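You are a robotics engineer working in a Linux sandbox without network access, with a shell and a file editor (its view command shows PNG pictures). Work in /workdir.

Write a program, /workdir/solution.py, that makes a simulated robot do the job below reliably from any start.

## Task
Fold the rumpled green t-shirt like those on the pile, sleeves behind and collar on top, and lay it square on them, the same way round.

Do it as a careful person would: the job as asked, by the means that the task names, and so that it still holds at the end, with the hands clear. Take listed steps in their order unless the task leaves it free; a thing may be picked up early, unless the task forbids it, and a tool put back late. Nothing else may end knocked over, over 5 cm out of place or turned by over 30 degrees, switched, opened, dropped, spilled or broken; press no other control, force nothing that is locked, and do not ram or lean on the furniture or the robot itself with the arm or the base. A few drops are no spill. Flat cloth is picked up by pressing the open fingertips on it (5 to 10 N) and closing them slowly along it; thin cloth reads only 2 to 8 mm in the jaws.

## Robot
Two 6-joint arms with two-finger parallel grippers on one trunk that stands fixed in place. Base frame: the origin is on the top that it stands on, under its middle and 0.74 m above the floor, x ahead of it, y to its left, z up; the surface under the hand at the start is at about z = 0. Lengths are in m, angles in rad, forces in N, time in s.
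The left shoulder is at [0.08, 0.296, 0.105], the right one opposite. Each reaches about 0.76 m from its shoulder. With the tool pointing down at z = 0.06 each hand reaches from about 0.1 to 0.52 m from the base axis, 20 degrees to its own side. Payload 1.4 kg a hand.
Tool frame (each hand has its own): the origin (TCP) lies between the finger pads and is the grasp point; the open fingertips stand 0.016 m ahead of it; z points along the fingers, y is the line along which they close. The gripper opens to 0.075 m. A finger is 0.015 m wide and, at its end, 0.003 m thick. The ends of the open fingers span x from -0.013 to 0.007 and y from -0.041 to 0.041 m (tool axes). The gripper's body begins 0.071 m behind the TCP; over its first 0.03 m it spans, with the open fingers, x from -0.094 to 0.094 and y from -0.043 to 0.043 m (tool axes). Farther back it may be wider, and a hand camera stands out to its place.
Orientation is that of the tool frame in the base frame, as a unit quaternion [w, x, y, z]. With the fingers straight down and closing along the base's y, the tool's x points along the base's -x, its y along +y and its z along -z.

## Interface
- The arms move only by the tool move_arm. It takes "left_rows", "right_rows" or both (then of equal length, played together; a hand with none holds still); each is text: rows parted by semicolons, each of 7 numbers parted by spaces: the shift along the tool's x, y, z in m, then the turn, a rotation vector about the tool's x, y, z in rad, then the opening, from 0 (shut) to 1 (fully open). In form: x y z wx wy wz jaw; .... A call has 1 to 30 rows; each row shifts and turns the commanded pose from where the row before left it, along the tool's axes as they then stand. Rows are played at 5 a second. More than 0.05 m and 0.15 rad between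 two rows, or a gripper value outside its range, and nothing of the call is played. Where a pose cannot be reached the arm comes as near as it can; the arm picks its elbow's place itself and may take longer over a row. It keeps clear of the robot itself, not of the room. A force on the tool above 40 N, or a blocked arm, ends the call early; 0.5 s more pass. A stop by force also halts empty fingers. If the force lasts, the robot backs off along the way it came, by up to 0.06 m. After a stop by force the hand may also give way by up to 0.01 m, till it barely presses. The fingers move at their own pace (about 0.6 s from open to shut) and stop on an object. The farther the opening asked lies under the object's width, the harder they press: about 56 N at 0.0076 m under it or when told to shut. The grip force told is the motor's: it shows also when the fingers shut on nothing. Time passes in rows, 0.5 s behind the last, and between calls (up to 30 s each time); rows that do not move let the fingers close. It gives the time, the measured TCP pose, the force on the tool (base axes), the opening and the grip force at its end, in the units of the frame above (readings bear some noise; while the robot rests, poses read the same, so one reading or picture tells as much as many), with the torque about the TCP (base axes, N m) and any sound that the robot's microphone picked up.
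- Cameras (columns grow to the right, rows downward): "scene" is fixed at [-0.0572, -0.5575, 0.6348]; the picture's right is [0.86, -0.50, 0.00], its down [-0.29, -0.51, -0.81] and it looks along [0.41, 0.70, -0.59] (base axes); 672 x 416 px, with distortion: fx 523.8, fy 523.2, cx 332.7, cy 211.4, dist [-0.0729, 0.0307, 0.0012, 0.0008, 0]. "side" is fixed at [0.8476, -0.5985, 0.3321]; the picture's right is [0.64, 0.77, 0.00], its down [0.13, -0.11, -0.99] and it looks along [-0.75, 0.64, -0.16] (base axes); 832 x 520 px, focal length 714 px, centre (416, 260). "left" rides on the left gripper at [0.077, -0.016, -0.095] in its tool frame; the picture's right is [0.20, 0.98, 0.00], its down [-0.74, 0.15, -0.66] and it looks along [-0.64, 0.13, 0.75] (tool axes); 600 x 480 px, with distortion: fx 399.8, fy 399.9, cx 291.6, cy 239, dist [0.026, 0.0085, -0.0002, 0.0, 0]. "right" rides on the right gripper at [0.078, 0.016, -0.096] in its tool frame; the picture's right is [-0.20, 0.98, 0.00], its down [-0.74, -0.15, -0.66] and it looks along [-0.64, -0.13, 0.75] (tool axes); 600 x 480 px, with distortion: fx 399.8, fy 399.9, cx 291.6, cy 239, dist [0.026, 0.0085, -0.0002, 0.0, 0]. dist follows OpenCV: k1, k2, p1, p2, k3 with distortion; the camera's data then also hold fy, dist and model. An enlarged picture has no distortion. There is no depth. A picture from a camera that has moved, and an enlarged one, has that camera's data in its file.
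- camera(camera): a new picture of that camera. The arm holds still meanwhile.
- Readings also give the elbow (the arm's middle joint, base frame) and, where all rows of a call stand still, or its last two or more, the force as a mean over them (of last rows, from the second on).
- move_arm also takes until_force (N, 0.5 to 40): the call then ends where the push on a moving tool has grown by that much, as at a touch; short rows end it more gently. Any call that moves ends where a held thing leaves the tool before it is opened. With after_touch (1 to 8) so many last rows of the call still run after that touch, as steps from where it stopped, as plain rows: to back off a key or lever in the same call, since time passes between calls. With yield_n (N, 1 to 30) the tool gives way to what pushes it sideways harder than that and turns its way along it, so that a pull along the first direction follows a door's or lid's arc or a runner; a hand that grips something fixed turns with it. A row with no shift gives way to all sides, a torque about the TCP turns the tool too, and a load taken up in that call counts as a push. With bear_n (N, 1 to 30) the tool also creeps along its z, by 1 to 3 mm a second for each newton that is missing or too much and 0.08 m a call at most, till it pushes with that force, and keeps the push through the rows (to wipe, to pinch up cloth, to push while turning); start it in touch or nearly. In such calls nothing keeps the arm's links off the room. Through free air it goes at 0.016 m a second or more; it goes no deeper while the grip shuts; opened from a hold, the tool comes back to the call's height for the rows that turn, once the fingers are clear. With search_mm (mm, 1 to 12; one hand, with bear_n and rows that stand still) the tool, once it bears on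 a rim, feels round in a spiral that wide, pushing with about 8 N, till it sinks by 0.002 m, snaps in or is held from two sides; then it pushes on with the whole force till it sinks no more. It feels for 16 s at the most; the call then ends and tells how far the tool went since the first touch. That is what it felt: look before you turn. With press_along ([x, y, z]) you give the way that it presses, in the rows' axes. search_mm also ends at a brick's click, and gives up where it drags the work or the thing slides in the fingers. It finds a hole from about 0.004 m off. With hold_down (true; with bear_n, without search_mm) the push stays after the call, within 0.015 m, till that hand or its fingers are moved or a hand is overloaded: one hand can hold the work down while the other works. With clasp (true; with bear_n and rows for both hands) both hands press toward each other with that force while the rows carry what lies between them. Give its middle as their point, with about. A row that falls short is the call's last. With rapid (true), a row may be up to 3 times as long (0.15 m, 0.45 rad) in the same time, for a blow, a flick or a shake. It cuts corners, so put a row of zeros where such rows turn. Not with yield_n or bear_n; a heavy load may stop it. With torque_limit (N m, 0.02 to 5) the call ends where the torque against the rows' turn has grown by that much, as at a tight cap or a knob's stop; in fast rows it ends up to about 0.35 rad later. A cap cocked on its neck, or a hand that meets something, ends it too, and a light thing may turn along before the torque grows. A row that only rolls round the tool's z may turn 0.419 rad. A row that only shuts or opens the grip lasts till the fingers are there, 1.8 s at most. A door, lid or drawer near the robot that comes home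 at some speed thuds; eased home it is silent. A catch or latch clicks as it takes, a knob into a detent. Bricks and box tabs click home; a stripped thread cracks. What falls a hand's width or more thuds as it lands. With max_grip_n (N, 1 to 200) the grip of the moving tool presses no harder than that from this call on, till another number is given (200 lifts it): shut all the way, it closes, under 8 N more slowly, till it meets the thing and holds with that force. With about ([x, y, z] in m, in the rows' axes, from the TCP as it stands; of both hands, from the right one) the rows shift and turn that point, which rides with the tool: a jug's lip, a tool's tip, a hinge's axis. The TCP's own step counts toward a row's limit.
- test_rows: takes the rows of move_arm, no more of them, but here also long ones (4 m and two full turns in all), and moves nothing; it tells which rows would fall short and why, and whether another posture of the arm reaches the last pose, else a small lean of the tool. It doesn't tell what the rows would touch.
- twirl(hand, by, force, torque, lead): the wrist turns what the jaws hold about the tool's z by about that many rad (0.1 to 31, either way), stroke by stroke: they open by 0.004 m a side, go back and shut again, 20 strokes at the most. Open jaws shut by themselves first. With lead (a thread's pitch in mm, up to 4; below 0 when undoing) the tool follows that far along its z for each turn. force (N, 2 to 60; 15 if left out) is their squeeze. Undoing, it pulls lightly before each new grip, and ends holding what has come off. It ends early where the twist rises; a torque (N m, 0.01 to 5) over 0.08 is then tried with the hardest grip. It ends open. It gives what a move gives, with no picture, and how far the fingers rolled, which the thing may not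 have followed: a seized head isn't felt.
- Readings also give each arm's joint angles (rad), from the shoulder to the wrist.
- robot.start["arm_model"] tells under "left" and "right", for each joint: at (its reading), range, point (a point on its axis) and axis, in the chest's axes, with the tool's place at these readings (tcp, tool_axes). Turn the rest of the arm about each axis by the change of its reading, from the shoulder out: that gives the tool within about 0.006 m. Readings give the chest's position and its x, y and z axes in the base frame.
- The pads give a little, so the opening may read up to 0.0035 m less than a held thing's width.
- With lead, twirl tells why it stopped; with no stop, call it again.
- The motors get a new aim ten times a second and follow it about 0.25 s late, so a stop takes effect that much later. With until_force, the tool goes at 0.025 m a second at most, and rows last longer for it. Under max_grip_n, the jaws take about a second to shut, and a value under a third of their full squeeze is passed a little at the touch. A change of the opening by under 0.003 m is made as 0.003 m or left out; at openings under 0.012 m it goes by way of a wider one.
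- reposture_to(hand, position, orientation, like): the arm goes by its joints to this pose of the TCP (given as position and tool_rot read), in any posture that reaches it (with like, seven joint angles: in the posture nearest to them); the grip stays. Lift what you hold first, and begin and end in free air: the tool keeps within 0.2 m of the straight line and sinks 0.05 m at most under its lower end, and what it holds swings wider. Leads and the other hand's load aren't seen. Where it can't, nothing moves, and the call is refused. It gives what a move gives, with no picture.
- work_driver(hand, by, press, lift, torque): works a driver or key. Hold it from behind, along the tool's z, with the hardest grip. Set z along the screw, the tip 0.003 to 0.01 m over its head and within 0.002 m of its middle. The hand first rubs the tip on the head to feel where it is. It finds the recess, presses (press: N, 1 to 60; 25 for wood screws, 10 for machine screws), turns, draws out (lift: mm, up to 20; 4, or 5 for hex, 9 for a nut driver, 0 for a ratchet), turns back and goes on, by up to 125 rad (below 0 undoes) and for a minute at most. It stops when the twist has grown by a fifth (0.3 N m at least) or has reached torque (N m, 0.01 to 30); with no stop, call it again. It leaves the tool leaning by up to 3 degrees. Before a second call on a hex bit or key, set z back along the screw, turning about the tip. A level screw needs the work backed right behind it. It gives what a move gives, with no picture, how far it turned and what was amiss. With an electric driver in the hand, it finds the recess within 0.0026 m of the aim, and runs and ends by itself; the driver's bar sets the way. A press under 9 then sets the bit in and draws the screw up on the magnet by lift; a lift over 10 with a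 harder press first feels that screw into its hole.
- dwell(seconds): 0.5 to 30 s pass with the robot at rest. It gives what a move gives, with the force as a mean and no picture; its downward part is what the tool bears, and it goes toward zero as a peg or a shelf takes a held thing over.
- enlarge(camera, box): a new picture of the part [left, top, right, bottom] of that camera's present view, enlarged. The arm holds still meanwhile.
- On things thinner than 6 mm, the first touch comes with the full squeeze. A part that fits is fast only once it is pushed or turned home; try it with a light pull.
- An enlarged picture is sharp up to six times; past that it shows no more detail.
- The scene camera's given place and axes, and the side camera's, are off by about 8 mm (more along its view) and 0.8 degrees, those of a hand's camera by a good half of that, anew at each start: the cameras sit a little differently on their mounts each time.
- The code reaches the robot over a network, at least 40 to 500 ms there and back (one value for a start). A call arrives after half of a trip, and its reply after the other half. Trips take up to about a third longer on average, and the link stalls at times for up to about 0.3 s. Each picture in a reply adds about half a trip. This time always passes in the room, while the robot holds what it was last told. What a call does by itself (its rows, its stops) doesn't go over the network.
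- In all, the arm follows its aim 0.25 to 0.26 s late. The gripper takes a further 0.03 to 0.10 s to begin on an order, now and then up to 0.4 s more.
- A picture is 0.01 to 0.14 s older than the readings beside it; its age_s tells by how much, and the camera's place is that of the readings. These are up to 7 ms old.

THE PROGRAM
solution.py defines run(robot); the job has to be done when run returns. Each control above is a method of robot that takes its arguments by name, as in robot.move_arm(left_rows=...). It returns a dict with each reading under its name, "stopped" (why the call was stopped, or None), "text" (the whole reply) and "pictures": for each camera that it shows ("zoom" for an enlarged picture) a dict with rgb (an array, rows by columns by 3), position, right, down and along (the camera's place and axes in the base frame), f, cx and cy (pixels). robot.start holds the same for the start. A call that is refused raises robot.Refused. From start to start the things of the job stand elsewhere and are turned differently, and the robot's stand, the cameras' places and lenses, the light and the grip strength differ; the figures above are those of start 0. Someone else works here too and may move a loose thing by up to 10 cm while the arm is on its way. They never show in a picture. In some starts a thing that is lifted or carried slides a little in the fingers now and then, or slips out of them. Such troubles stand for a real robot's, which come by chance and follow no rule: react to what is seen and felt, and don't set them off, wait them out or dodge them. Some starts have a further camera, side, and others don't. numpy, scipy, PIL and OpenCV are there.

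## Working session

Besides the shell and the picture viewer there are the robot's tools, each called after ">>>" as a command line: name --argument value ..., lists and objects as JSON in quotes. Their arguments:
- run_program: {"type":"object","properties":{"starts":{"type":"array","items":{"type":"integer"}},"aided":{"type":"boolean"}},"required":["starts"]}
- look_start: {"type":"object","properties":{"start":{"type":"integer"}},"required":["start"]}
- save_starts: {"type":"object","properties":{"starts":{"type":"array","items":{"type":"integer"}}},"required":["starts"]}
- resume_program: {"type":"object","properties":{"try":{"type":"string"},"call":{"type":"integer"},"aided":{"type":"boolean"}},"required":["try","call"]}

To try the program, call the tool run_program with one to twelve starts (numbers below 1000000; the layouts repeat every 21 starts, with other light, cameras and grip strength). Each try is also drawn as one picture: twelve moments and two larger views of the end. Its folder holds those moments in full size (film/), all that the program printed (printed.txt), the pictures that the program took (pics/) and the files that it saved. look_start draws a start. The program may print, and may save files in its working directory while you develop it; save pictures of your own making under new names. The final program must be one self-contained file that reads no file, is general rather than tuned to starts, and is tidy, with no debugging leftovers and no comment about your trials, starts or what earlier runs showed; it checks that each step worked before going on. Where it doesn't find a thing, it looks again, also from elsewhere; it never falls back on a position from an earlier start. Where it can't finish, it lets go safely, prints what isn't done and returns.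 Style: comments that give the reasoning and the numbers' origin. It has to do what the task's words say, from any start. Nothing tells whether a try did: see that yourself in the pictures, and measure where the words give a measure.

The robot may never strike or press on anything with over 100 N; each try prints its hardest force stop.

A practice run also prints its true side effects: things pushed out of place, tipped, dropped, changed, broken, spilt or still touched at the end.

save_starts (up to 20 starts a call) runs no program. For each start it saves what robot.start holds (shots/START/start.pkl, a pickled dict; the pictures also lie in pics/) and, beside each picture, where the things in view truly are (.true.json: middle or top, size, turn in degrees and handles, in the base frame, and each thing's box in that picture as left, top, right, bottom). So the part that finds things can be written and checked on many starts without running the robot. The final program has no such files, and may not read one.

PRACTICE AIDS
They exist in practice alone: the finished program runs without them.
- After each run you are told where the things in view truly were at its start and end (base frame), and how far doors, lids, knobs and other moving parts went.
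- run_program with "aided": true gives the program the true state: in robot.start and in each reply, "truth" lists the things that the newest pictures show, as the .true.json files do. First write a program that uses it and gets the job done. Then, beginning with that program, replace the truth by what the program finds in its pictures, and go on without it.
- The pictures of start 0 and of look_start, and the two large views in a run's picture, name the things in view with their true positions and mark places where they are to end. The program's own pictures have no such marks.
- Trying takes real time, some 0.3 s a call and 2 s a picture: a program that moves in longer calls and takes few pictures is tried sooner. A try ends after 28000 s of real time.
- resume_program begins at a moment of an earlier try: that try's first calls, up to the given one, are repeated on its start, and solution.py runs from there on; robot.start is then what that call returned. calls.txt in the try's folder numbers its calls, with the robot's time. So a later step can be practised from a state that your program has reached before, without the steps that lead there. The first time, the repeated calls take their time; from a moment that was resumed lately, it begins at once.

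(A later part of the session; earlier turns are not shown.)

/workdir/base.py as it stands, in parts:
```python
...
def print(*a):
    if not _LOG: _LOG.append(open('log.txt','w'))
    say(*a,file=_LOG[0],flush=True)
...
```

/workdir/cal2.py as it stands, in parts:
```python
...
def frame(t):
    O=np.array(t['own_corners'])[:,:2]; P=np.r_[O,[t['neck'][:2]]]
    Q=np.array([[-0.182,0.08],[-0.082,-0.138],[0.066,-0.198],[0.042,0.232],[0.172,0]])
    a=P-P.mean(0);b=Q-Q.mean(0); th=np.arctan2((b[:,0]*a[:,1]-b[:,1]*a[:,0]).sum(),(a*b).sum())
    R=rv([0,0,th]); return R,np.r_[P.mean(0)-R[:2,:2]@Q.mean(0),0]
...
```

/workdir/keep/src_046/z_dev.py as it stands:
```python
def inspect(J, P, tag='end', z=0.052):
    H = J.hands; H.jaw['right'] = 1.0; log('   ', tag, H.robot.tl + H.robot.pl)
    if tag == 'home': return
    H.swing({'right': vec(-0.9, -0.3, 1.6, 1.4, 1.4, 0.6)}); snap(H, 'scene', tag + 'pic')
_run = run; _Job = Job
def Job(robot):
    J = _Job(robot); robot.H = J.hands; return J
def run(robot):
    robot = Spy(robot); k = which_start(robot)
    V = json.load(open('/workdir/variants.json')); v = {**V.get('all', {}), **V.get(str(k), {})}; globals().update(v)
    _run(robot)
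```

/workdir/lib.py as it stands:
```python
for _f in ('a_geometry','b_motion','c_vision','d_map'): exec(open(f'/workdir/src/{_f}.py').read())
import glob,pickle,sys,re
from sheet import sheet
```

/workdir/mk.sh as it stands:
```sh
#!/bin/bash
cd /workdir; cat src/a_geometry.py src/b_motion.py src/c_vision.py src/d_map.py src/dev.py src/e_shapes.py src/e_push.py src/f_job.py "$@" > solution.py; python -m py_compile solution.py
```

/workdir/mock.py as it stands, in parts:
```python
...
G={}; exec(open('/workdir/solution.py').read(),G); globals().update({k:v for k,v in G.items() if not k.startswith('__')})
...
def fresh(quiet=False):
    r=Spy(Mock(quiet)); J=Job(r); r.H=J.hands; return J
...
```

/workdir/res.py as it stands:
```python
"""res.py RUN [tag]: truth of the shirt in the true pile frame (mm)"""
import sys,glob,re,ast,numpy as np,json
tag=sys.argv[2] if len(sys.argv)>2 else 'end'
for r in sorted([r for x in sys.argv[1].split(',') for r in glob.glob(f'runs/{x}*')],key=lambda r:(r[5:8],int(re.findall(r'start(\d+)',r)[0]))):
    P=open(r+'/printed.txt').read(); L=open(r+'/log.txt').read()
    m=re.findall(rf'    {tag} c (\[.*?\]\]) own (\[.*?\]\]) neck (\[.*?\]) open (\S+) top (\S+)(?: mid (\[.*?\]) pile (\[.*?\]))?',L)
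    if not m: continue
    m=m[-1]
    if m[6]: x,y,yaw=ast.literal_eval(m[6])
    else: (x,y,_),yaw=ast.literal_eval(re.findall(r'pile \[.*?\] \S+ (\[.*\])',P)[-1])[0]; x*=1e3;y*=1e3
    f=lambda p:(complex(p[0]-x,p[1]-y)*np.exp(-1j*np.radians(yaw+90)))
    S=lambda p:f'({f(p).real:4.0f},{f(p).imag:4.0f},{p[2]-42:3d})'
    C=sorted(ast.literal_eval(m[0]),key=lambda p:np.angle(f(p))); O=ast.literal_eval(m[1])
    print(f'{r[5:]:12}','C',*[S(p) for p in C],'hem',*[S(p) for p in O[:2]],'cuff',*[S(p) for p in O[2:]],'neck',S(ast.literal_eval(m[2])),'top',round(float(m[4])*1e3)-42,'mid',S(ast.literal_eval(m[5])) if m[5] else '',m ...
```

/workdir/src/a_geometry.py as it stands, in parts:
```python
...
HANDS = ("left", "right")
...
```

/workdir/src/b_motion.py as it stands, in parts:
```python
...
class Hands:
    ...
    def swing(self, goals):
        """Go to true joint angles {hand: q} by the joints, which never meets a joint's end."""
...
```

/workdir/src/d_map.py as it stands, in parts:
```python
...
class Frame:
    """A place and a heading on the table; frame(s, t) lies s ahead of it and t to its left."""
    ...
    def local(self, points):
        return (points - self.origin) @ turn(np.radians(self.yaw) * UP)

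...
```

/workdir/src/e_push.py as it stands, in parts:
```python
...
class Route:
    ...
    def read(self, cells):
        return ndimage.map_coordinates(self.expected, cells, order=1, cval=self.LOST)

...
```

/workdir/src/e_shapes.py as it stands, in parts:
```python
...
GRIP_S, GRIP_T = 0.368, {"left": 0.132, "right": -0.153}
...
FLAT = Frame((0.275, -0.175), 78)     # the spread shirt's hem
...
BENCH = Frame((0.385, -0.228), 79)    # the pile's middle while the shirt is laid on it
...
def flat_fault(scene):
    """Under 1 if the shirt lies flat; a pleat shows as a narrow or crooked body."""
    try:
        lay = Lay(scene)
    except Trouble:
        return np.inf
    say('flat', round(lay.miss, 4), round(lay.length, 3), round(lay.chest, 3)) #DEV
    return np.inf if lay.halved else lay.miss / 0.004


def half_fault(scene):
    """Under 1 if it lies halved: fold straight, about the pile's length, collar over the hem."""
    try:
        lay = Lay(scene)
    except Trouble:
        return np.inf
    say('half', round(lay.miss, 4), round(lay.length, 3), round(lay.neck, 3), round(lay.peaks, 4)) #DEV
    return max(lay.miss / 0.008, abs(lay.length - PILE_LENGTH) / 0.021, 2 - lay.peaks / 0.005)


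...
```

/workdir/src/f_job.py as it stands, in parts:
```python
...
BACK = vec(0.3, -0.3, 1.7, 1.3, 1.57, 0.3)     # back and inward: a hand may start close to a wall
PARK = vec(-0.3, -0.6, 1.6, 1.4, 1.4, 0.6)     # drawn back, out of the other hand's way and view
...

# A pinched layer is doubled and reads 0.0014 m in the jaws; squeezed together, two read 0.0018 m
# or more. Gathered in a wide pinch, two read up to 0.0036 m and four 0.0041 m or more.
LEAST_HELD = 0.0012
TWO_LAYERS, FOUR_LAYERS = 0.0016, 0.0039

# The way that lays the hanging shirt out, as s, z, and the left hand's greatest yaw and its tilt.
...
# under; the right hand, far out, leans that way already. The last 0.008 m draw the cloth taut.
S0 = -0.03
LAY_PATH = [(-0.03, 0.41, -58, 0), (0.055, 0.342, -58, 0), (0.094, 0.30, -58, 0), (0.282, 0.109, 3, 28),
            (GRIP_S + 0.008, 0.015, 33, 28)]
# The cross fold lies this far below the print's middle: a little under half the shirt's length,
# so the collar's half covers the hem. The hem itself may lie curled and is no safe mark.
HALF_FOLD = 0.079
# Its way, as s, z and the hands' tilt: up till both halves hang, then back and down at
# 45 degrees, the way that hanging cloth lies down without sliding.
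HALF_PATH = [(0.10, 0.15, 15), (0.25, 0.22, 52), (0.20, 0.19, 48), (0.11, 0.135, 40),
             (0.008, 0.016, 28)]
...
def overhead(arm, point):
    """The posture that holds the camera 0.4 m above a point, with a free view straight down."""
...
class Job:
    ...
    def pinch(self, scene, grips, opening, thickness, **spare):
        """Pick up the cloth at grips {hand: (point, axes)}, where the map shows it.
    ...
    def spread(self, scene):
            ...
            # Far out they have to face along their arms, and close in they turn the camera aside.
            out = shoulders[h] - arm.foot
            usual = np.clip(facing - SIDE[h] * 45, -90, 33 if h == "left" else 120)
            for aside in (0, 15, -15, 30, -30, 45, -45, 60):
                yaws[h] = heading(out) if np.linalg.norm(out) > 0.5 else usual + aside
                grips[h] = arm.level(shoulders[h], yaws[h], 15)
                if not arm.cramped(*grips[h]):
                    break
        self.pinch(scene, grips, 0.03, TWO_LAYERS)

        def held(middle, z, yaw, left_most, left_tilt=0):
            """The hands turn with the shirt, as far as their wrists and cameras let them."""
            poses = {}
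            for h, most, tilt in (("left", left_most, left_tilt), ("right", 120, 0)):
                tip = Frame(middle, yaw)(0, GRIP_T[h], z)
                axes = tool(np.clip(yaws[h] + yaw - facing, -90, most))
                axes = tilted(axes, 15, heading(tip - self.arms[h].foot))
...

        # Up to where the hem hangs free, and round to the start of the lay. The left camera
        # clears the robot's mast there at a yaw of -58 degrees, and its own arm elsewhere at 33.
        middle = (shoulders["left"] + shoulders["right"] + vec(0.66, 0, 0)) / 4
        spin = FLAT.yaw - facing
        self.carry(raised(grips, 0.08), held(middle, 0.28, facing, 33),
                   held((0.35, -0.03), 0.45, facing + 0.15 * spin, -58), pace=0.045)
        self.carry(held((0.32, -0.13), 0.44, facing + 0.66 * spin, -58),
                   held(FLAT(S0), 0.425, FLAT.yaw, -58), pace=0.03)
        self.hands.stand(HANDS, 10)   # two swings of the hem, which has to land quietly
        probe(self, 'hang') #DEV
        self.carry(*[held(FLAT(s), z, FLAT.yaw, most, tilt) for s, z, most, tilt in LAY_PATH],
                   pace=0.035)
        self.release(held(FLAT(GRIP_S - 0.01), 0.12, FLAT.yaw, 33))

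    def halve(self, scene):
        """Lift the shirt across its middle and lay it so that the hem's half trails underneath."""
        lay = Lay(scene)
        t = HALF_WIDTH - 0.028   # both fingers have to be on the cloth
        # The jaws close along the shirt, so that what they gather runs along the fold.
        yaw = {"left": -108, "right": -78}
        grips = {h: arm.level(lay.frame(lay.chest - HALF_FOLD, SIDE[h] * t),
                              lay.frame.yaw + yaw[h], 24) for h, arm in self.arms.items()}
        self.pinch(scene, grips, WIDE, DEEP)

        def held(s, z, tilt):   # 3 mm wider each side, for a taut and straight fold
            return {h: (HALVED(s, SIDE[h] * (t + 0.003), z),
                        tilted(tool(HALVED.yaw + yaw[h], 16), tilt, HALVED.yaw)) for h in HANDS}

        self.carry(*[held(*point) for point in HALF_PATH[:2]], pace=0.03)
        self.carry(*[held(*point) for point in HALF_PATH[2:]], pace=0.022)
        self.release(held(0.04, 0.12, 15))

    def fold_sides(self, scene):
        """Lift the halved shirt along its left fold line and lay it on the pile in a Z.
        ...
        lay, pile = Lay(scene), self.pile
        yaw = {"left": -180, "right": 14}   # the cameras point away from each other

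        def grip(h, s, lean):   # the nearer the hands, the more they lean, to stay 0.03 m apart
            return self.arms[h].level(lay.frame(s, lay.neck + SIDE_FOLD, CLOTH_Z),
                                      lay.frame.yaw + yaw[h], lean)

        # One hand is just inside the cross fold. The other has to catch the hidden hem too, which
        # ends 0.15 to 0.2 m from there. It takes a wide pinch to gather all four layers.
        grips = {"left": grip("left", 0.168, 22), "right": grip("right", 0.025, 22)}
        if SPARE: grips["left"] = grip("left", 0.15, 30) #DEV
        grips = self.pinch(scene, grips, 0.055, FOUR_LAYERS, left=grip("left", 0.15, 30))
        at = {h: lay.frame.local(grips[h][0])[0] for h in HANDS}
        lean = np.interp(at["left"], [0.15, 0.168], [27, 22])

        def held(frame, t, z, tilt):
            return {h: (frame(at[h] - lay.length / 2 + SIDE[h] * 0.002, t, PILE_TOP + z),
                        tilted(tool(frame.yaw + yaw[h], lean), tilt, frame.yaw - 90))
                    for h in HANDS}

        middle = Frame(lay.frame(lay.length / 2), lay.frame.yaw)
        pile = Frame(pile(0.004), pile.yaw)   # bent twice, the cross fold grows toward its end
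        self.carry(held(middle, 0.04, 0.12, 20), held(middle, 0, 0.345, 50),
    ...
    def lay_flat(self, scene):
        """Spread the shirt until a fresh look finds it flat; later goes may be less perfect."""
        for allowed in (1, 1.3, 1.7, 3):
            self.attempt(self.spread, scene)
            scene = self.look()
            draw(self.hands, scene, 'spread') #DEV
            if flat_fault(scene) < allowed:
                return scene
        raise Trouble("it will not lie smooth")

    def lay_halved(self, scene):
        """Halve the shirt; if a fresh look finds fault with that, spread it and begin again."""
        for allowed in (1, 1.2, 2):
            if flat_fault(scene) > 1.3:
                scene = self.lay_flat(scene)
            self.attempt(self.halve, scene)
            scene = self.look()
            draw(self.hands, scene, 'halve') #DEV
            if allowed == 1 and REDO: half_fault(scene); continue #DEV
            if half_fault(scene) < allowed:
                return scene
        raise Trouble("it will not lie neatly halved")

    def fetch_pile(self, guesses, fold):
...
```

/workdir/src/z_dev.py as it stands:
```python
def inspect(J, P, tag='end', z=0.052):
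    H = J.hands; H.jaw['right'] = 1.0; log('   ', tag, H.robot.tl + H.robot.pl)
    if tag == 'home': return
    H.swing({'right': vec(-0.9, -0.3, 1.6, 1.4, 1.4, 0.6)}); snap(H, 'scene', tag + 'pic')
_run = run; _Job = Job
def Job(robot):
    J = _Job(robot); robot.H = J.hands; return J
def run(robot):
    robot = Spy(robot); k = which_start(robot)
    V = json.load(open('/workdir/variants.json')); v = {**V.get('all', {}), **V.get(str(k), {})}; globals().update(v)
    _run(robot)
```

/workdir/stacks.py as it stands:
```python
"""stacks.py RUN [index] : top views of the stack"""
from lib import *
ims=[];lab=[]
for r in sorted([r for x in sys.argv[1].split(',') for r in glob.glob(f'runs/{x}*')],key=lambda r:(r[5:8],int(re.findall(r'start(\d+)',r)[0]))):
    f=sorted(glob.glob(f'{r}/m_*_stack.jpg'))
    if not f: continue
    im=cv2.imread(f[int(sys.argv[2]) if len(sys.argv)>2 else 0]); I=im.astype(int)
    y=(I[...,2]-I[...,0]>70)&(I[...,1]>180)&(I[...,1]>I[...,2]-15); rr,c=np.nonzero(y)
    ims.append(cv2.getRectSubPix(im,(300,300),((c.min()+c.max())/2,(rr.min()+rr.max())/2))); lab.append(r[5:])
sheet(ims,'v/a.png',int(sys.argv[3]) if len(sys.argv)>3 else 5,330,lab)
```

```bash
cd /workdir && cp -r src keep/src_049 && python - <<'E'
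p='src/f_job.py'; s=open(p).read()
def rep(a,b):
    global s
    assert s.count(a)==1,(a,s.count(a)); s=s.replace(a,b)
rep('''# A pinched layer is doubled and reads 0.0014 m in the jaws; squeezed together, two read 0.0018 m
# or more. Gathered in a wide pinch, two read up to 0.0036 m and four 0.0041 m or more.
LEAST_HELD = 0.0012
TWO_LAYERS, FOUR_LAYERS = 0.0016, 0.0039
''','''# A pinched layer is doubled and reads 0.0014 m in the jaws. The wider the pinch, the more cloth
# it gathers. These are the pinches' openings, and the least that they read with all layers in.
LEAST_HELD = 0.0012
NARROW = 0.03, 0.0016    # two layers at the shoulder's edge
MEDIUM = 0.045, 0.0022   # two layers in the shirt's middle, where the hold has to be deeper
WIDE = 0.055, 0.0039     # four layers
''')
rep('''S0 = -0.03
LAY_PATH = [(-0.03, 0.41, -58, 0), (0.055, 0.342, -58, 0), (0.094, 0.30, -58, 0), (0.282, 0.109, 3, 28),
            (GRIP_S + 0.008, 0.015, 33, 28)]
''','''LAY_PATH = [(-0.03, 0.41, -58, 0), (0.055, 0.342, -58, 0), (0.094, 0.30, -58, 0),
            (0.282, 0.109, 3, 28), (GRIP_S + 0.008, 0.015, 33, 28)]
''')
rep('''# Its way, as s, z and the hands' tilt: up till both halves hang, then back and down at
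# 45 degrees, the way that hanging cloth lies down without sliding.
''','''# Its way, as s, z and the hands' tilt: up till both halves hang, then back and down as above.
''')
rep("held(FLAT(S0), 0.425, FLAT.yaw, -58)","held(FLAT(LAY_PATH[0][0]), 0.425, FLAT.yaw, -58)")
rep("self.pinch(scene, grips, 0.03, TWO_LAYERS)","self.pinch(scene, grips, *NARROW)")
rep("self.pinch(scene, grips, WIDE, DEEP)","self.pinch(scene, grips, *MEDIUM)")
rep('''        def grip(h, s, lean):   # the nearer the hands, the more they lean, to stay 0.03 m apart
''','''        def grip(h, s, lean):
''')
rep('''        # ends 0.15 to 0.2 m from there. It takes a wide pinch to gather all four layers.
        grips = {"left": grip("left", 0.168, 22), "right": grip("right", 0.025, 22)}
        if SPARE: grips["left"] = grip("left", 0.15, 30) #DEV
        grips = self.pinch(scene, grips, 0.055, FOUR_LAYERS, left=grip("left", 0.15, 30))
        at = {h: lay.frame.local(grips[h][0])[0] for h in HANDS}
        lean = np.interp(at["left"], [0.15, 0.168], [27, 22])
''','''        # ends 0.15 to 0.2 m from there. The spare grips lie farther in, and the nearer the hands
        # are, the more they lean, so that their bodies stay 0.025 m apart.
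        grips = {"left": grip("left", 0.168, 22), "right": grip("right", 0.025, 22)}
        spare = {"left": grip("left", 0.15, 30), "right": grip("right", 0.035, 22)}
        if SPARE: grips = dict(spare) #DEV
        grips = self.pinch(scene, grips, *WIDE, **spare)
        at = {h: lay.frame.local(grips[h][0])[0] for h in HANDS}
        lean = np.interp(at["left"] - at["right"], [0.115, 0.143], [29, 22])
''')
rep('''        for allowed in (1, 1.3, 1.7, 3):
''','''        for allowed in (1, 1.2, 1.5, 2):
''')
rep('''        for allowed in (1, 1.2, 2):
            if flat_fault(scene) > 1.3:
                scene = self.lay_flat(scene)
''','''        flat = False
        for allowed in (1, 1.2, 2):
            if not flat:
                scene = self.lay_flat(scene)
''')
rep('''            if half_fault(scene) < allowed:
                return scene
        raise''','''            if half_fault(scene) < allowed:
                return scene
            flat = flat_fault(scene) < 1
        raise''')
open(p,'w').write(s)
p='src/e_shapes.py'; s=open(p).read()
rep("lay.miss / 0.004","lay.miss / 0.008")
open(p,'w').write(s)
E
echo '{"all":{}}' > variants.json; ./mk.sh src/z_dev.py; ls t*.py | tr '\n' ' '; grep -l fold_sides t*.py; cat t38.py
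```

```text
t1.py t14.py t15.py t16.py t17.py t18.py t19.py t2.py t20.py t21.py t22.py t23.py t24.py t25.py t26.py t27.py t28.py t29.py t30.py t31.py t32.py t33.py t34.py t35.py t36.py t37.py t38.py t40.py t41.py t42.py t43.py t44.py t24.py
t38.py
from mock import *
import sys
class FL:
    def __init__(s,scene): s.frame,s.length,s.neck=scene.frame,0.229,scene.neck
class Sc:
    def differs(s,*a): return False
G['Lay']=FL; G['Map']=lambda v:None; G['log']=lambda *a:None; G['FOUR_LAYERS']=0.001
for P in eval(sys.argv[1]):
    G.update(dict(zip(('LL','LR','LL2'),P))); W={}
    for o,yaw,neck,pile in (((0.345,-0.028),75,0,BENCH),((0.335,-0.02),78,0.02,Frame((0.378,-0.22),86)),((0.35,-0.04),72,-0.02,Frame((0.395,-0.235),72))):
        J=fresh(True); H=J.hands; H.view=lambda h:None; H.swing({h:BACK for h in HANDS}); H.swing({h:PARK for h in HANDS}); H.robot.r.worst={}
        H.swing({'right':overhead(J.arms['right'],pile.origin)}); sc=Sc(); sc.frame=Frame(o,yaw); sc.neck=neck; J.pile=pile
        cnt=[P[3]]; g0=H.gap
        def gap(h):
            if h=='left' and cnt[0]>0 and H.jaw[h]==0: cnt[0]-=1; return 0.0005
            return g0(h)
        H.gap=gap
        J.fold_sides(sc)
        for k,v in H.robot.r.worst.items(): W[k]=min(W.get(k,(9,'')),v)
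    print(P,{k:(round(v[0]*1e3),v[1]) for k,v in W.items() if k not in('jump','w0','s0')})
```

```bash
cd /workdir && cat > t45.py <<'E'
from mock import *
import sys
class FL:
    def __init__(s,scene): s.frame,s.length,s.neck=scene.frame,0.229,scene.neck
class Sc:
    def differs(s,*a): return False
G['Lay']=FL; G['Map']=lambda v:None; G['log']=lambda *a:None; G['WIDE']=(0.055,0.001)
for P in ((0,0),(1,0),(0,1),(1,1)):
    W={}
    for o,yaw,neck,pile in (((0.345,-0.028),75,0,BENCH),((0.335,-0.02),78,0.02,Frame((0.378,-0.22),86)),((0.35,-0.04),72,-0.02,Frame((0.395,-0.235),72))):
        J=fresh(True); H=J.hands; H.view=lambda h:None; H.swing({h:BACK for h in HANDS}); H.swing({h:PARK for h in HANDS}); H.robot.r.worst={}
        H.swing({'right':overhead(J.arms['right'],pile.origin)}); sc=Sc(); sc.frame=Frame(o,yaw); sc.neck=neck; J.pile=pile
        cnt=dict(zip(HANDS,P)); g0=H.gap
        def gap(h):
            if cnt[h]>0 and H.jaw[h]==0: cnt[h]-=1; return 0.0005
            return g0(h)
        H.gap=gap
        J.fold_sides(sc)
        for k,v in H.robot.r.worst.items(): W[k]=min(W.get(k,(9,'')),v)
    print(P,{k:(round(v[0]*1e3),v[1]) for k,v in W.items() if k not in('jump','w0','s0')})
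E
sed -i 's/log(.shut.*#DEV/log("shut", *[hands.now[h + "_finger_gap"] for h in HANDS]) #DEV/' src/f_job.py; ./mk.sh src/z_dev.py; python t45.py
```

```text
(0, 0) {'ik': (0, 'l'), 'elbow': (838, 'l'), 'arms': (35, 'body/body'), 'w45': (39, 'lcam'), 's45': (110, 'lelbow'), 'table': (31, 'lfinger'), 'mast': (78, 'lfore'), 'self': (44, 'r')}
(1, 0) {'ik': (0, 'r'), 'elbow': (873, 'l'), 'arms': (35, 'body/body'), 'w45': (39, 'lcam'), 's45': (110, 'lelbow'), 'table': (28, 'lfinger'), 'mast': (80, 'lfore'), 'self': (45, 'r')}
(0, 1) {'ik': (0, 'l'), 'elbow': (882, 'l'), 'arms': (34, 'body/body'), 'w45': (38, 'lcam'), 's45': (110, 'lelbow'), 'table': (31, 'lfinger'), 'mast': (81, 'lfore'), 'self': (46, 'r')}
(1, 1) {'ik': (0, 'r'), 'elbow': (910, 'l'), 'arms': (35, 'body/body'), 'w45': (39, 'lcam'), 's45': (110, 'lelbow'), 'table': (28, 'lfinger'), 'mast': (83, 'lfore'), 'self': (48, 'r')}
```

```bash
cd /workdir && sed -i 's/so that their bodies stay 0.025 m apart/so that their bodies stay 0.03 m apart/' src/f_job.py && ./mk.sh src/z_dev.py
```

```text
(no output)
```

>>> run_program --starts '[0,4,18,2,10,11,13,60,9,3,8,17]' --aided true

```text
start 0: the program ran to its end; ended at 342 s after 170 calls; force stops 0; side effects: none; picture: runs/050_start0/film.png
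truly, at the start (base frame, m): green t-shirt middle [0.252, 0.024, 0.009], its own corners (two of the hem, then the upper outer ends) [[0.054, 0.009, 0.002], [0.245, -0.136, 0.002], [0.403, -0.12, 0.002], [0.18, 0.248, 0.003]], the middle of its top edge [0.404, 0.105, 0.002], 64% lying open; folded green t-shirt middle [0.506, -0.296, 0.031], turned -44.0 degrees; folded green t-shirt middle [0.519, -0.294, 0.01], turned -46.0 degrees
truly, at the end (base frame, m): green t-shirt middle [0.502, -0.298, 0.054], its own corners (two of the hem, then the upper outer ends) [[0.58, -0.218, 0.043], [0.534, -0.252, 0.043], [0.491, -0.269, 0.043], [0.558, -0.309, 0.054]], the middle of its top edge [0.606, -0.242, 0.043], 27% lying open; folded green t-shirt middle [0.514, -0.282, 0.031], turned -52.0 degrees; folded green t-shirt middle [0.523, -0.274, 0.01], turned -51.0 degrees
flat 0.0051 0.424 0.279
half 0.0058 0.226 0.006 0.0074
over -135 108 -90 93 994 [-46.  -0.  50.]

start 4: the program ran to its end; ended at 337 s after 174 calls; force stops 0; side effects: none; picture: runs/050_start4/film.png
truly, at the start (base frame, m): green t-shirt middle [0.243, 0.03, 0.009], its own corners (two of the hem, then the upper outer ends) [[0.047, 0.069, 0.002], [0.193, -0.122, 0.002], [0.349, -0.15, 0.002], [0.233, 0.265, 0.003]], the middle of its top edge [0.41, 0.068, 0.002], 63% lying open; folded green t-shirt middle [0.541, -0.331, 0.031], turned -44.0 degrees; folded green t-shirt middle [0.554, -0.329, 0.01], turned -46.0 degrees
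truly, at the end (base frame, m): green t-shirt middle [0.535, -0.337, 0.053], its own corners (two of the hem, then the upper outer ends) [[0.581, -0.269, 0.046], [0.589, -0.29, 0.045], [0.547, -0.294, 0.043], [0.576, -0.347, 0.05]], the middle of its top edge [0.63, -0.271, 0.043], 28% lying open; folded green t-shirt middle [0.544, -0.327, 0.031], turned -53.0 degrees; folded green t-shirt middle [0.555, -0.318, 0.01], turned -51.0 degrees
flat 0.0015 0.415 0.285
half 0.0063 0.231 0.006 0.0108
over -134 110 -96 98 1008 [-44.  -1.  50.]

start 18: the program ran to its end; ended at 358 s after 185 calls; force stops 0; side effects: none; picture: runs/050_start18/film.png
truly, at the start (base frame, m): green t-shirt middle [0.208, -0.052, 0.009], its own corners (two of the hem, then the upper outer ends) [[0.009, -0.068, 0.002], [0.202, -0.212, 0.002], [0.36, -0.195, 0.002], [0.134, 0.172, 0.003]], the middle of its top edge [0.359, 0.031, 0.002], 63% lying open; folded green t-shirt middle [0.506, -0.296, 0.031], turned -44.0 degrees; folded green t-shirt middle [0.519, -0.294, 0.01], turned -46.0 degrees
truly, at the end (base frame, m): green t-shirt middle [0.493, -0.301, 0.055], its own corners (two of the hem, then the upper outer ends) [[0.528, -0.235, 0.049], [0.499, -0.244, 0.043], [0.484, -0.299, 0.043], [0.546, -0.288, 0.059]], the middle of its top edge [0.575, -0.219, 0.045], 26% lying open; folded green t-shirt middle [0.501, -0.298, 0.031], turned -37.0 degrees; folded green t-shirt middle [0.502, -0.286, 0.01], turned -38.0 degrees
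flat 0.0038 0.418 0.276
half 0.0065 0.225 -0.002 0.0093
over -125 109 -89 99 1008 [-35.   7.  50.]

start 2: the program ran to its end; ended at 458 s after 233 calls; force stops 0; side effects: none; picture: runs/050_start2/film.png
truly, at the start (base frame, m): green t-shirt middle [0.291, -0.058, 0.009], its own corners (two of the hem, then the upper outer ends) [[0.174, 0.104, 0.002], [0.151, -0.135, 0.002], [0.247, -0.262, 0.002], [0.444, 0.121, 0.003]], the middle of its top edge [0.44, -0.145, 0.002], 63% lying open; folded green t-shirt middle [0.248, -0.467, 0.031], turned -89.0 degrees; folded green t-shirt middle [0.259, -0.474, 0.01], turned -91.0 degrees
truly, at the end (base frame, m): green t-shirt middle [0.236, -0.48, 0.054], its own corners (two of the hem, then the upper outer ends) [[0.323, -0.501, 0.044], [0.304, -0.496, 0.046], [0.241, -0.484, 0.043], [0.266, -0.532, 0.063]], the middle of its top edge [0.344, -0.503, 0.045], 26% lying open; folded green t-shirt middle [0.249, -0.472, 0.031], turned -98.0 degrees; folded green t-shirt middle [0.258, -0.478, 0.01], turned -98.0 degrees
flat 0.0019 0.422 0.286
half 0.0058 0.23 -0.012 0.0116
over -125 110 -94 93 881 [-40.  17.  50.]

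start 10: the program ran to its end; ended at 528 s after 279 calls; force stops 0; side effects: none; picture: runs/050_start10/film.png
truly, at the start (base frame, m): green t-shirt middle [0.291, 0.029, 0.009], its own corners (two of the hem, then the upper outer ends) [[0.136, 0.155, 0.002], [0.176, -0.082, 0.002], [0.302, -0.179, 0.002], [0.392, 0.242, 0.003]], the middle of its top edge [0.457, -0.016, 0.002], 64% lying open; folded green t-shirt middle [0.298, -0.417, 0.031], turned -89.0 degrees; folded green t-shirt middle [0.309, -0.424, 0.01], turned -91.0 degrees
truly, at the end (base frame, m): green t-shirt middle [0.27, -0.396, 0.054], its own corners (two of the hem, then the upper outer ends) [[0.363, -0.384, 0.044], [0.348, -0.397, 0.048], [0.276, -0.415, 0.043], [0.302, -0.438, 0.062]], the middle of its top edge [0.377, -0.408, 0.046], 28% lying open; folded green t-shirt middle [0.277, -0.398, 0.031], turned -94.0 degrees; folded green t-shirt middle [0.286, -0.405, 0.01], turned -94.0 degrees
flat 0.0018 0.424 0.286
half 0.0047 0.223 -0.002 0.0105
over -123 108 -98 101 871 [-40.  22.  50.]

start 11: the program ran to its end; ended at 336 s after 173 calls; force stops 0; side effects: none; picture: runs/050_start11/film.png
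truly, at the start (base frame, m): green t-shirt middle [0.269, -0.09, 0.009], its own corners (two of the hem, then the upper outer ends) [[0.076, -0.136, 0.002], [0.287, -0.249, 0.002], [0.441, -0.209, 0.002], [0.163, 0.12, 0.003]], the middle of its top edge [0.407, 0.014, 0.002], 64% lying open; folded green t-shirt middle [0.541, -0.331, 0.031], turned -44.0 degrees; folded green t-shirt middle [0.554, -0.329, 0.01], turned -46.0 degrees
truly, at the end (base frame, m): green t-shirt middle [0.525, -0.346, 0.053], its own corners (two of the hem, then the upper outer ends) [[0.585, -0.286, 0.043], [0.578, -0.313, 0.043], [0.521, -0.316, 0.043], [0.559, -0.332, 0.05]], the middle of its top edge [0.631, -0.294, 0.044], 30% lying open; folded green t-shirt middle [0.534, -0.336, 0.031], turned -57.0 degrees; folded green t-shirt middle [0.543, -0.329, 0.01], turned -59.0 degrees
flat 0.001 0.419 0.281
half 0.0048 0.227 0.0 0.0102
over -131 110 -101 103 921 [-38.  -2.  50.]

start 13: the program ran to its end; ended at 323 s after 170 calls; force stops 0; side effects: none; picture: runs/050_start13/film.png
truly, at the start (base frame, m): green t-shirt middle [0.229, -0.064, 0.009], its own corners (two of the hem, then the upper outer ends) [[0.033, -0.099, 0.002], [0.238, -0.224, 0.002], [0.394, -0.193, 0.002], [0.135, 0.151, 0.003]], the middle of its top edge [0.372, 0.032, 0.002], 64% lying open; folded green t-shirt middle [0.506, -0.296, 0.031], turned -44.0 degrees; folded green t-shirt middle [0.519, -0.294, 0.01], turned -46.0 degrees
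truly, at the end (base frame, m): green t-shirt middle [0.508, -0.32, 0.053], its own corners (two of the hem, then the upper outer ends) [[0.567, -0.252, 0.043], [0.562, -0.267, 0.043], [0.511, -0.299, 0.042], [0.542, -0.326, 0.05]], the middle of its top edge [0.598, -0.256, 0.044], 27% lying open; folded green t-shirt middle [0.503, -0.304, 0.031], turned -48.0 degrees; folded green t-shirt middle [0.513, -0.294, 0.01], turned -47.0 degrees
flat 0.0038 0.413 0.28
half 0.004 0.223 0.004 0.0099
over -118 110 -97 97 955 [-34.  -5.  50.]

start 60: the program ran to its end; ended at 329 s after 172 calls; force stops 0; side effects: none; picture: runs/050_start60/film.png
truly, at the start (base frame, m): green t-shirt middle [0.208, -0.052, 0.009], its own corners (two of the hem, then the upper outer ends) [[0.009, -0.068, 0.002], [0.202, -0.212, 0.002], [0.36, -0.195, 0.002], [0.134, 0.172, 0.003]], the middle of its top edge [0.359, 0.031, 0.002], 63% lying open; folded green t-shirt middle [0.506, -0.296, 0.031], turned -44.0 degrees; folded green t-shirt middle [0.519, -0.294, 0.01], turned -46.0 degrees
truly, at the end (base frame, m): green t-shirt middle [0.499, -0.302, 0.055], its own corners (two of the hem, then the upper outer ends) [[0.549, -0.234, 0.043], [0.518, -0.248, 0.043], [0.497, -0.276, 0.043], [0.543, -0.307, 0.054]], the middle of its top edge [0.581, -0.219, 0.043], 26% lying open; folded green t-shirt middle [0.506, -0.292, 0.031], turned -43.0 degrees; folded green t-shirt middle [0.51, -0.285, 0.01], turned -44.0 degrees
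flat 0.0028 0.416 0.275
half 0.0069 0.228 0.002 0.0082
over -135 105 -91 100 1009 [-41.  10.  50.]

start 9: the program ran to its end; ended at 476 s after 241 calls; force stops 0; side effects: none; picture: runs/050_start9/film.png
truly, at the start (base frame, m): green t-shirt middle [0.221, -0.092, 0.009], its own corners (two of the hem, then the upper outer ends) [[0.087, 0.056, 0.002], [0.09, -0.184, 0.002], [0.199, -0.3, 0.002], [0.354, 0.102, 0.003]], the middle of its top edge [0.378, -0.162, 0.002], 64% lying open; folded green t-shirt middle [0.198, -0.517, 0.031], turned -89.0 degrees; folded green t-shirt middle [0.209, -0.524, 0.01], turned -91.0 degrees
truly, at the end (base frame, m): green t-shirt middle [0.191, -0.536, 0.053], its own corners (two of the hem, then the upper outer ends) [[0.276, -0.519, 0.044], [0.26, -0.539, 0.043], [0.182, -0.525, 0.043], [0.248, -0.566, 0.056]], the middle of its top edge [0.304, -0.517, 0.043], 30% lying open; folded green t-shirt middle [0.201, -0.539, 0.031], turned -81.0 degrees; folded green t-shirt middle [0.21, -0.535, 0.01], turned -81.0 degrees
flat 0.0074 0.414 0.276
half 0.0063 0.224 -0.016 0.0113
over -125 112 -101 104 892 [-36.  23.  50.]

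start 3: the program ran to its end; ended at 490 s after 234 calls; force stops 0; side effects: none; picture: runs/050_start3/film.png
truly, at the start (base frame, m): green t-shirt middle [0.274, -0.023, 0.009], its own corners (two of the hem, then the upper outer ends) [[0.162, 0.141, 0.002], [0.131, -0.097, 0.002], [0.224, -0.226, 0.002], [0.432, 0.151, 0.003]], the middle of its top edge [0.42, -0.115, 0.002], 64% lying open; folded green t-shirt middle [0.298, -0.417, 0.031], turned -89.0 degrees; folded green t-shirt middle [0.309, -0.424, 0.01], turned -91.0 degrees
truly, at the end (base frame, m): green t-shirt middle [0.278, -0.435, 0.054], its own corners (two of the hem, then the upper outer ends) [[0.361, -0.434, 0.043], [0.342, -0.416, 0.043], [0.308, -0.422, 0.043], [0.323, -0.469, 0.059]], the middle of its top edge [0.391, -0.439, 0.043], 27% lying open; folded green t-shirt middle [0.294, -0.432, 0.031], turned -88.0 degrees; folded green t-shirt middle [0.306, -0.428, 0.01], turned -88.0 degrees
flat 0.0014 0.432 0.286
half 0.0047 0.233 0.002 0.0116
over -133 108 -87 94 839 [-44.   8.  50.]

start 8: the program ran to its end; ended at 328 s after 174 calls; force stops 0; side effects: none; picture: runs/050_start8/film.png
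truly, at the start (base frame, m): green t-shirt middle [0.244, -0.036, 0.009], its own corners (two of the hem, then the upper outer ends) [[0.055, -0.098, 0.002], [0.275, -0.193, 0.002], [0.425, -0.14, 0.002], [0.119, 0.164, 0.003]], the middle of its top edge [0.371, 0.08, 0.002], 64% lying open; folded green t-shirt middle [0.506, -0.296, 0.031], turned -44.0 degrees; folded green t-shirt middle [0.519, -0.294, 0.01], turned -46.0 degrees
truly, at the end (base frame, m): green t-shirt middle [0.487, -0.307, 0.053], its own corners (two of the hem, then the upper outer ends) [[0.565, -0.254, 0.043], [0.543, -0.273, 0.043], [0.468, -0.284, 0.042], [0.541, -0.312, 0.051]], the middle of its top edge [0.588, -0.244, 0.043], 28% lying open; folded green t-shirt middle [0.502, -0.294, 0.031], turned -53.0 degrees; folded green t-shirt middle [0.514, -0.29, 0.01], turned -53.0 degrees
flat 0.0016 0.41 0.283
half 0.0052 0.231 -0.008 0.0113
over -138 109 -90 103 992 [-46.  12.  50.]

start 17: the program ran to its end; ended at 487 s after 237 calls; force stops 0; side effects: none; picture: runs/050_start17/film.png
truly, at the start (base frame, m): green t-shirt middle [0.279, -0.172, 0.009], its own corners (two of the hem, then the upper outer ends) [[0.107, -0.072, 0.002], [0.182, -0.3, 0.002], [0.322, -0.377, 0.002], [0.347, 0.054, 0.003]], the middle of its top edge [0.45, -0.191, 0.002], 64% lying open; folded green t-shirt middle [0.198, -0.517, 0.031], turned -89.0 degrees
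truly, at the end (base frame, m): green t-shirt middle [0.197, -0.521, 0.054], its own corners (two of the hem, then the upper outer ends) [[0.279, -0.489, 0.043], [0.261, -0.493, 0.043], [0.202, -0.497, 0.043], [0.234, -0.535, 0.051]], the middle of its top edge [0.311, -0.494, 0.044], 28% lying open; folded green t-shirt middle [0.214, -0.524, 0.031], turned -69.0 degrees; folded green t-shirt middle [0.217, -0.528, 0.01], turned -70.0 degrees
flat 0.0026 0.424 0.279
half 0.0045 0.228 -0.004 0.0125
over -128 107 -94 108 997 [-43.   9.  50.]
```

```bash
cd /workdir; python res.py 050 pat; python res.py 050 home; python stacks.py 050 0 6; grep -c "again" runs/050_*/printed.txt; for d in runs/050_start*; do echo -n "$d: "; grep -h "^gaps" $d/log.txt | tr '\n' '|'; echo; done
```

```text
050_start0   C (-127, -74, 21) ( 110, -70,  5) (  95,  81,  9) (-110,  76, 13) hem (  92,  17,  1) (  35,  19,  1) cuff ( -11,  32,  1) (  19, -42, 12) neck (  96, -17,  1) top 35 mid ( -18,   1, 12) 0.27
050_start2   C (-112, -67, 21) ( 111, -56, 10) ( 104,  82,  5) (-108,  87, 14) hem (  78,  -7,  2) (  59,  -5,  4) cuff (  -5,  -4,  1) (  27, -48, 20) neck ( 100,  -6,  4) top 34 mid ( -10,  -1, 12) 0.27
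050_start3   C (-119, -71, 24) ( 112, -58,  6) (  94,  88,  1) (-103,  88, 13) hem (  70,  -0,  1) (  51,  19,  1) cuff (  17,  14,  1) (  31, -33, 17) neck (  97,  -6,  1) top 34 mid ( -14,   2, 12) 0.26
050_start4   C (-124, -74, 15) (  94, -96,  1) (  91,  94, 10) (-105,  85, 20) hem (  64,  32,  4) (  58,   9,  3) cuff (  22,  30,  1) (  13, -29,  8) neck ( 100,   0,  1) top 28 mid ( -14,   4, 11) 0.29
050_start8   C (-126, -69, 17) (  84, -83,  4) (  93,  94,  8) (-101,  94, 16) hem (  76,   1,  1) (  46,  -2,  1) cuff ( -20,  34,  0) (  23, -32,  9) neck (  99,  -4,  1) top 36 mid ( -18,   5, 11) 0.29
050_start9   C ( -87,-104,  8) (  98, -73,  8) ( 110,  94,  7) ( -95,  99, 14) hem (  77,   8,  3) (  58, -10,  1) cuff ( -18,  16,  1) (  42, -34, 14) neck ( 104,   5,  1) top 29 mid ( -10,   3, 11) 0.3
050_start10  C (-114, -68, 20) (  85, -87, 17) (  94,  93,  5) (-101,  88, 14) hem (  86,  18,  2) (  72,   6,  7) cuff (   1, -18,  1) (  29, -39, 20) neck ( 101,  -5,  5) top 33 mid (  -6,   0, 12) 0.28
050_start11  C (-121, -83,  9) ( 100, -94,  9) (  96,  86,  5) (-102,  75, 22) hem (  70,  15,  1) (  49,  -3,  1) cuff (  -0,  25,  0) (  24, -10,  8) neck ( 104, -14,  2) top 37 mid ( -13,  -2, 11) 0.3
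050_start13  C (-110, -94, 20) ( 101, -98,  6) ( 103,  68,  8) ( -94,  73, 26) hem (  82,   2,  1) (  68,  -5,  1) cuff (   9,   4,  0) (  14, -37,  8) neck ( 102, -21,  2) top 34 mid (  -7, -10, 11) 0.27
050_start17  C (-106, -67,  1) (  96, -74, 10) ( 101,  86, 13) ( -99,  96, 17) hem (  75,  12,  1) (  57,  13,  1) cuff (  -0,  30,  1) (  18, -17,  9) neck ( 103,  -4,  2) top 44 mid ( -13,   9, 12) 0.28
050_start18  C (-116, -54, 24) ( 115, -64, -1) ( 103,  91,  9) ( -91,  93, 16) hem (  65,  19,  8) (  40,  37,  1) cuff ( -13,  15,  0) (  34, -27, 17) neck ( 105,  -7,  3) top 41 mid (  -9,   7, 13) 0.27
050_start60  C (-123, -64, 29) (  93, -82,  6) ( 100,  86, 15) ( -96,  85, 14) hem (  70,  12,  2) (  39,  25,  1) cuff (   4,  21,  1) (  12, -33, 12) neck ( 101,  -1,  1) top 38 mid ( -15,   2, 13) 0.28
050_start0   C (-128, -81, 22) ( 109, -78,  4) (  95,  72,  8) (-110,  69, 13) hem (  91,  10,  1) (  34,  11,  1) cuff ( -10,  24,  1) (  18, -48, 12) neck (  97, -25,  1) top 36 mid ( -19,  -5, 12) 0.27
050_start2   C (-115, -75, 20) ( 109, -66,  9) ( 105,  70,  7) (-108,  79, 15) hem (  77, -18,  2) (  58, -16,  4) cuff (  -6, -13,  1) (  25, -57, 21) neck (  98, -17,  3) top 33 mid ( -12, -10, 12) 0.26
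050_start3   C (-124, -74, 24) ( 109, -63,  6) (  98,  80,  9) (-106,  84, 14) hem (  67,  -4,  1) (  49,  14,  1) cuff (  14,  10,  1) (  28, -38, 17) neck (  97, -10,  1) top 34 mid ( -16,  -2, 12) 0.27
050_start4   C (-125, -78, 16) (  93,-103,  0) (  98,  77, 16) (-103,  80, 21) hem (  64,  24,  4) (  58,   2,  3) cuff (  22,  25,  1) (  14, -35,  8) neck ( 102,  -7,  1) top 29 mid ( -13,  -3, 11) 0.28
050_start8   C (-129, -73, 15) ( 107, -68,  2) (  92,  80,  5) (-100,  89, 16) hem (  74,  -6,  1) (  45,  -8,  1) cuff ( -21,  28,  0) (  20, -38,  9) neck (  99, -12,  1) top 33 mid ( -20,  -1, 11) 0.28
050_start9   C ( -95, -95,  2) (  99, -72,  8) ( 111,  94,  7) ( -94, 100, 15) hem (  77,   8,  2) (  58,  -9,  1) cuff ( -17,  17,  1) (  42, -34, 14) neck ( 105,   6,  1) top 29 mid (  -9,   5, 11) 0.3
050_start10  C (-116, -67, 19) (  85, -86, 17) (  93,  90,  7) (-104,  88, 17) hem (  85,  20,  2) (  71,   6,  6) cuff (   0, -17,  1) (  28, -38, 20) neck ( 100,  -3,  4) top 34 mid (  -7,   2, 12) 0.28
050_start11  C (-124, -81,  8) (  97, -97,  9) (  98,  79,  3) (-101,  78, 22) hem (  70,  14,  1) (  49,  -5,  1) cuff (  -0,  24,  1) (  23, -10,  8) neck ( 104, -18,  2) top 37 mid ( -13,  -3, 11) 0.3
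050_start13  C (-111, -99, 21) ( 102,-104,  5) ( 104,  61,  8) ( -93,  67, 27) hem (  82,  -4,  1) (  69, -12,  1) cuff (   9,  -2,  0) (  14, -42,  8) neck ( 103, -28,  2) top 35 mid (  -7, -15, 11) 0.27
050_start17  C (-110, -64,  1) (  93, -76,  9) ( 101,  84, 11) ( -94,  98, 16) hem (  73,   9,  1) (  55,  12,  1) cuff (  -2,  30,  1) (  15, -17,  9) neck ( 101,  -7,  2) top 44 mid ( -15,   9, 12) 0.28
050_start18  C (-103, -66, 19) ( 116, -66, -1) ( 104,  87,  8) ( -90,  90, 16) hem (  67,  16,  7) (  42,  34,  1) cuff ( -11,  13,  1) (  35, -30, 17) neck ( 108, -12,  3) top 40 mid (  -7,   5, 13) 0.26
050_start60  C (-105, -78, 15) (  96, -85,  6) ( 103,  81, 14) ( -95,  80, 16) hem (  72,   8,  1) (  40,  21,  1) cuff (   6,  17,  1) (  14, -37, 12) neck ( 105,  -5,  1) top 39 mid ( -12,  -2, 13) 0.26
runs/050_start0/printed.txt:0
runs/050_start10/printed.txt:0
runs/050_start11/printed.txt:0
runs/050_start13/printed.txt:0
runs/050_start17/printed.txt:0
runs/050_start18/printed.txt:0
runs/050_start2/printed.txt:0
runs/050_start3/printed.txt:0
runs/050_start4/printed.txt:0
runs/050_start60/printed.txt:0
runs/050_start8/printed.txt:0
runs/050_start9/printed.txt:0
runs/050_start0: gaps 0.0035 0.0022|gaps 0.0035 0.0038|gaps 0.0057 0.0057|
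runs/050_start10: gaps 0.002 0.0036|gaps 0.0032 0.0032|gaps 0.0058 0.0043|
runs/050_start11: gaps 0.0024 0.0021|gaps 0.0032 0.0038|gaps 0.0063 0.0053|
runs/050_start13: gaps 0.0022 0.0022|gaps 0.0032 0.004|gaps 0.0065 0.0065|
runs/050_start17: gaps 0.0035 0.002|gaps 0.0035 0.0039|gaps 0.0059 0.0059|
runs/050_start18: gaps 0.0022 0.0022|gaps 0.0036 0.0031|gaps 0.006 0.0053|
runs/050_start2: gaps 0.0018 0.0036|gaps 0.0033 0.0036|gaps 0.006 0.0066|
runs/050_start3: gaps 0.0022 0.0037|gaps 0.0033 0.0033|gaps 0.0056 0.0056|
runs/050_start4: gaps 0.0033 0.0022|gaps 0.0033 0.0041|gaps 0.0063 0.0044|
runs/050_start60: gaps 0.0024 0.0019|gaps 0.0031 0.0034|gaps 0.0062 0.0048|
runs/050_start8: gaps 0.0031 0.0022|gaps 0.0031 0.0036|gaps 0.006 0.006|
runs/050_start9: gaps 0.0036 0.0024|gaps 0.0031 0.0036|gaps 0.0062 0.0062|
```

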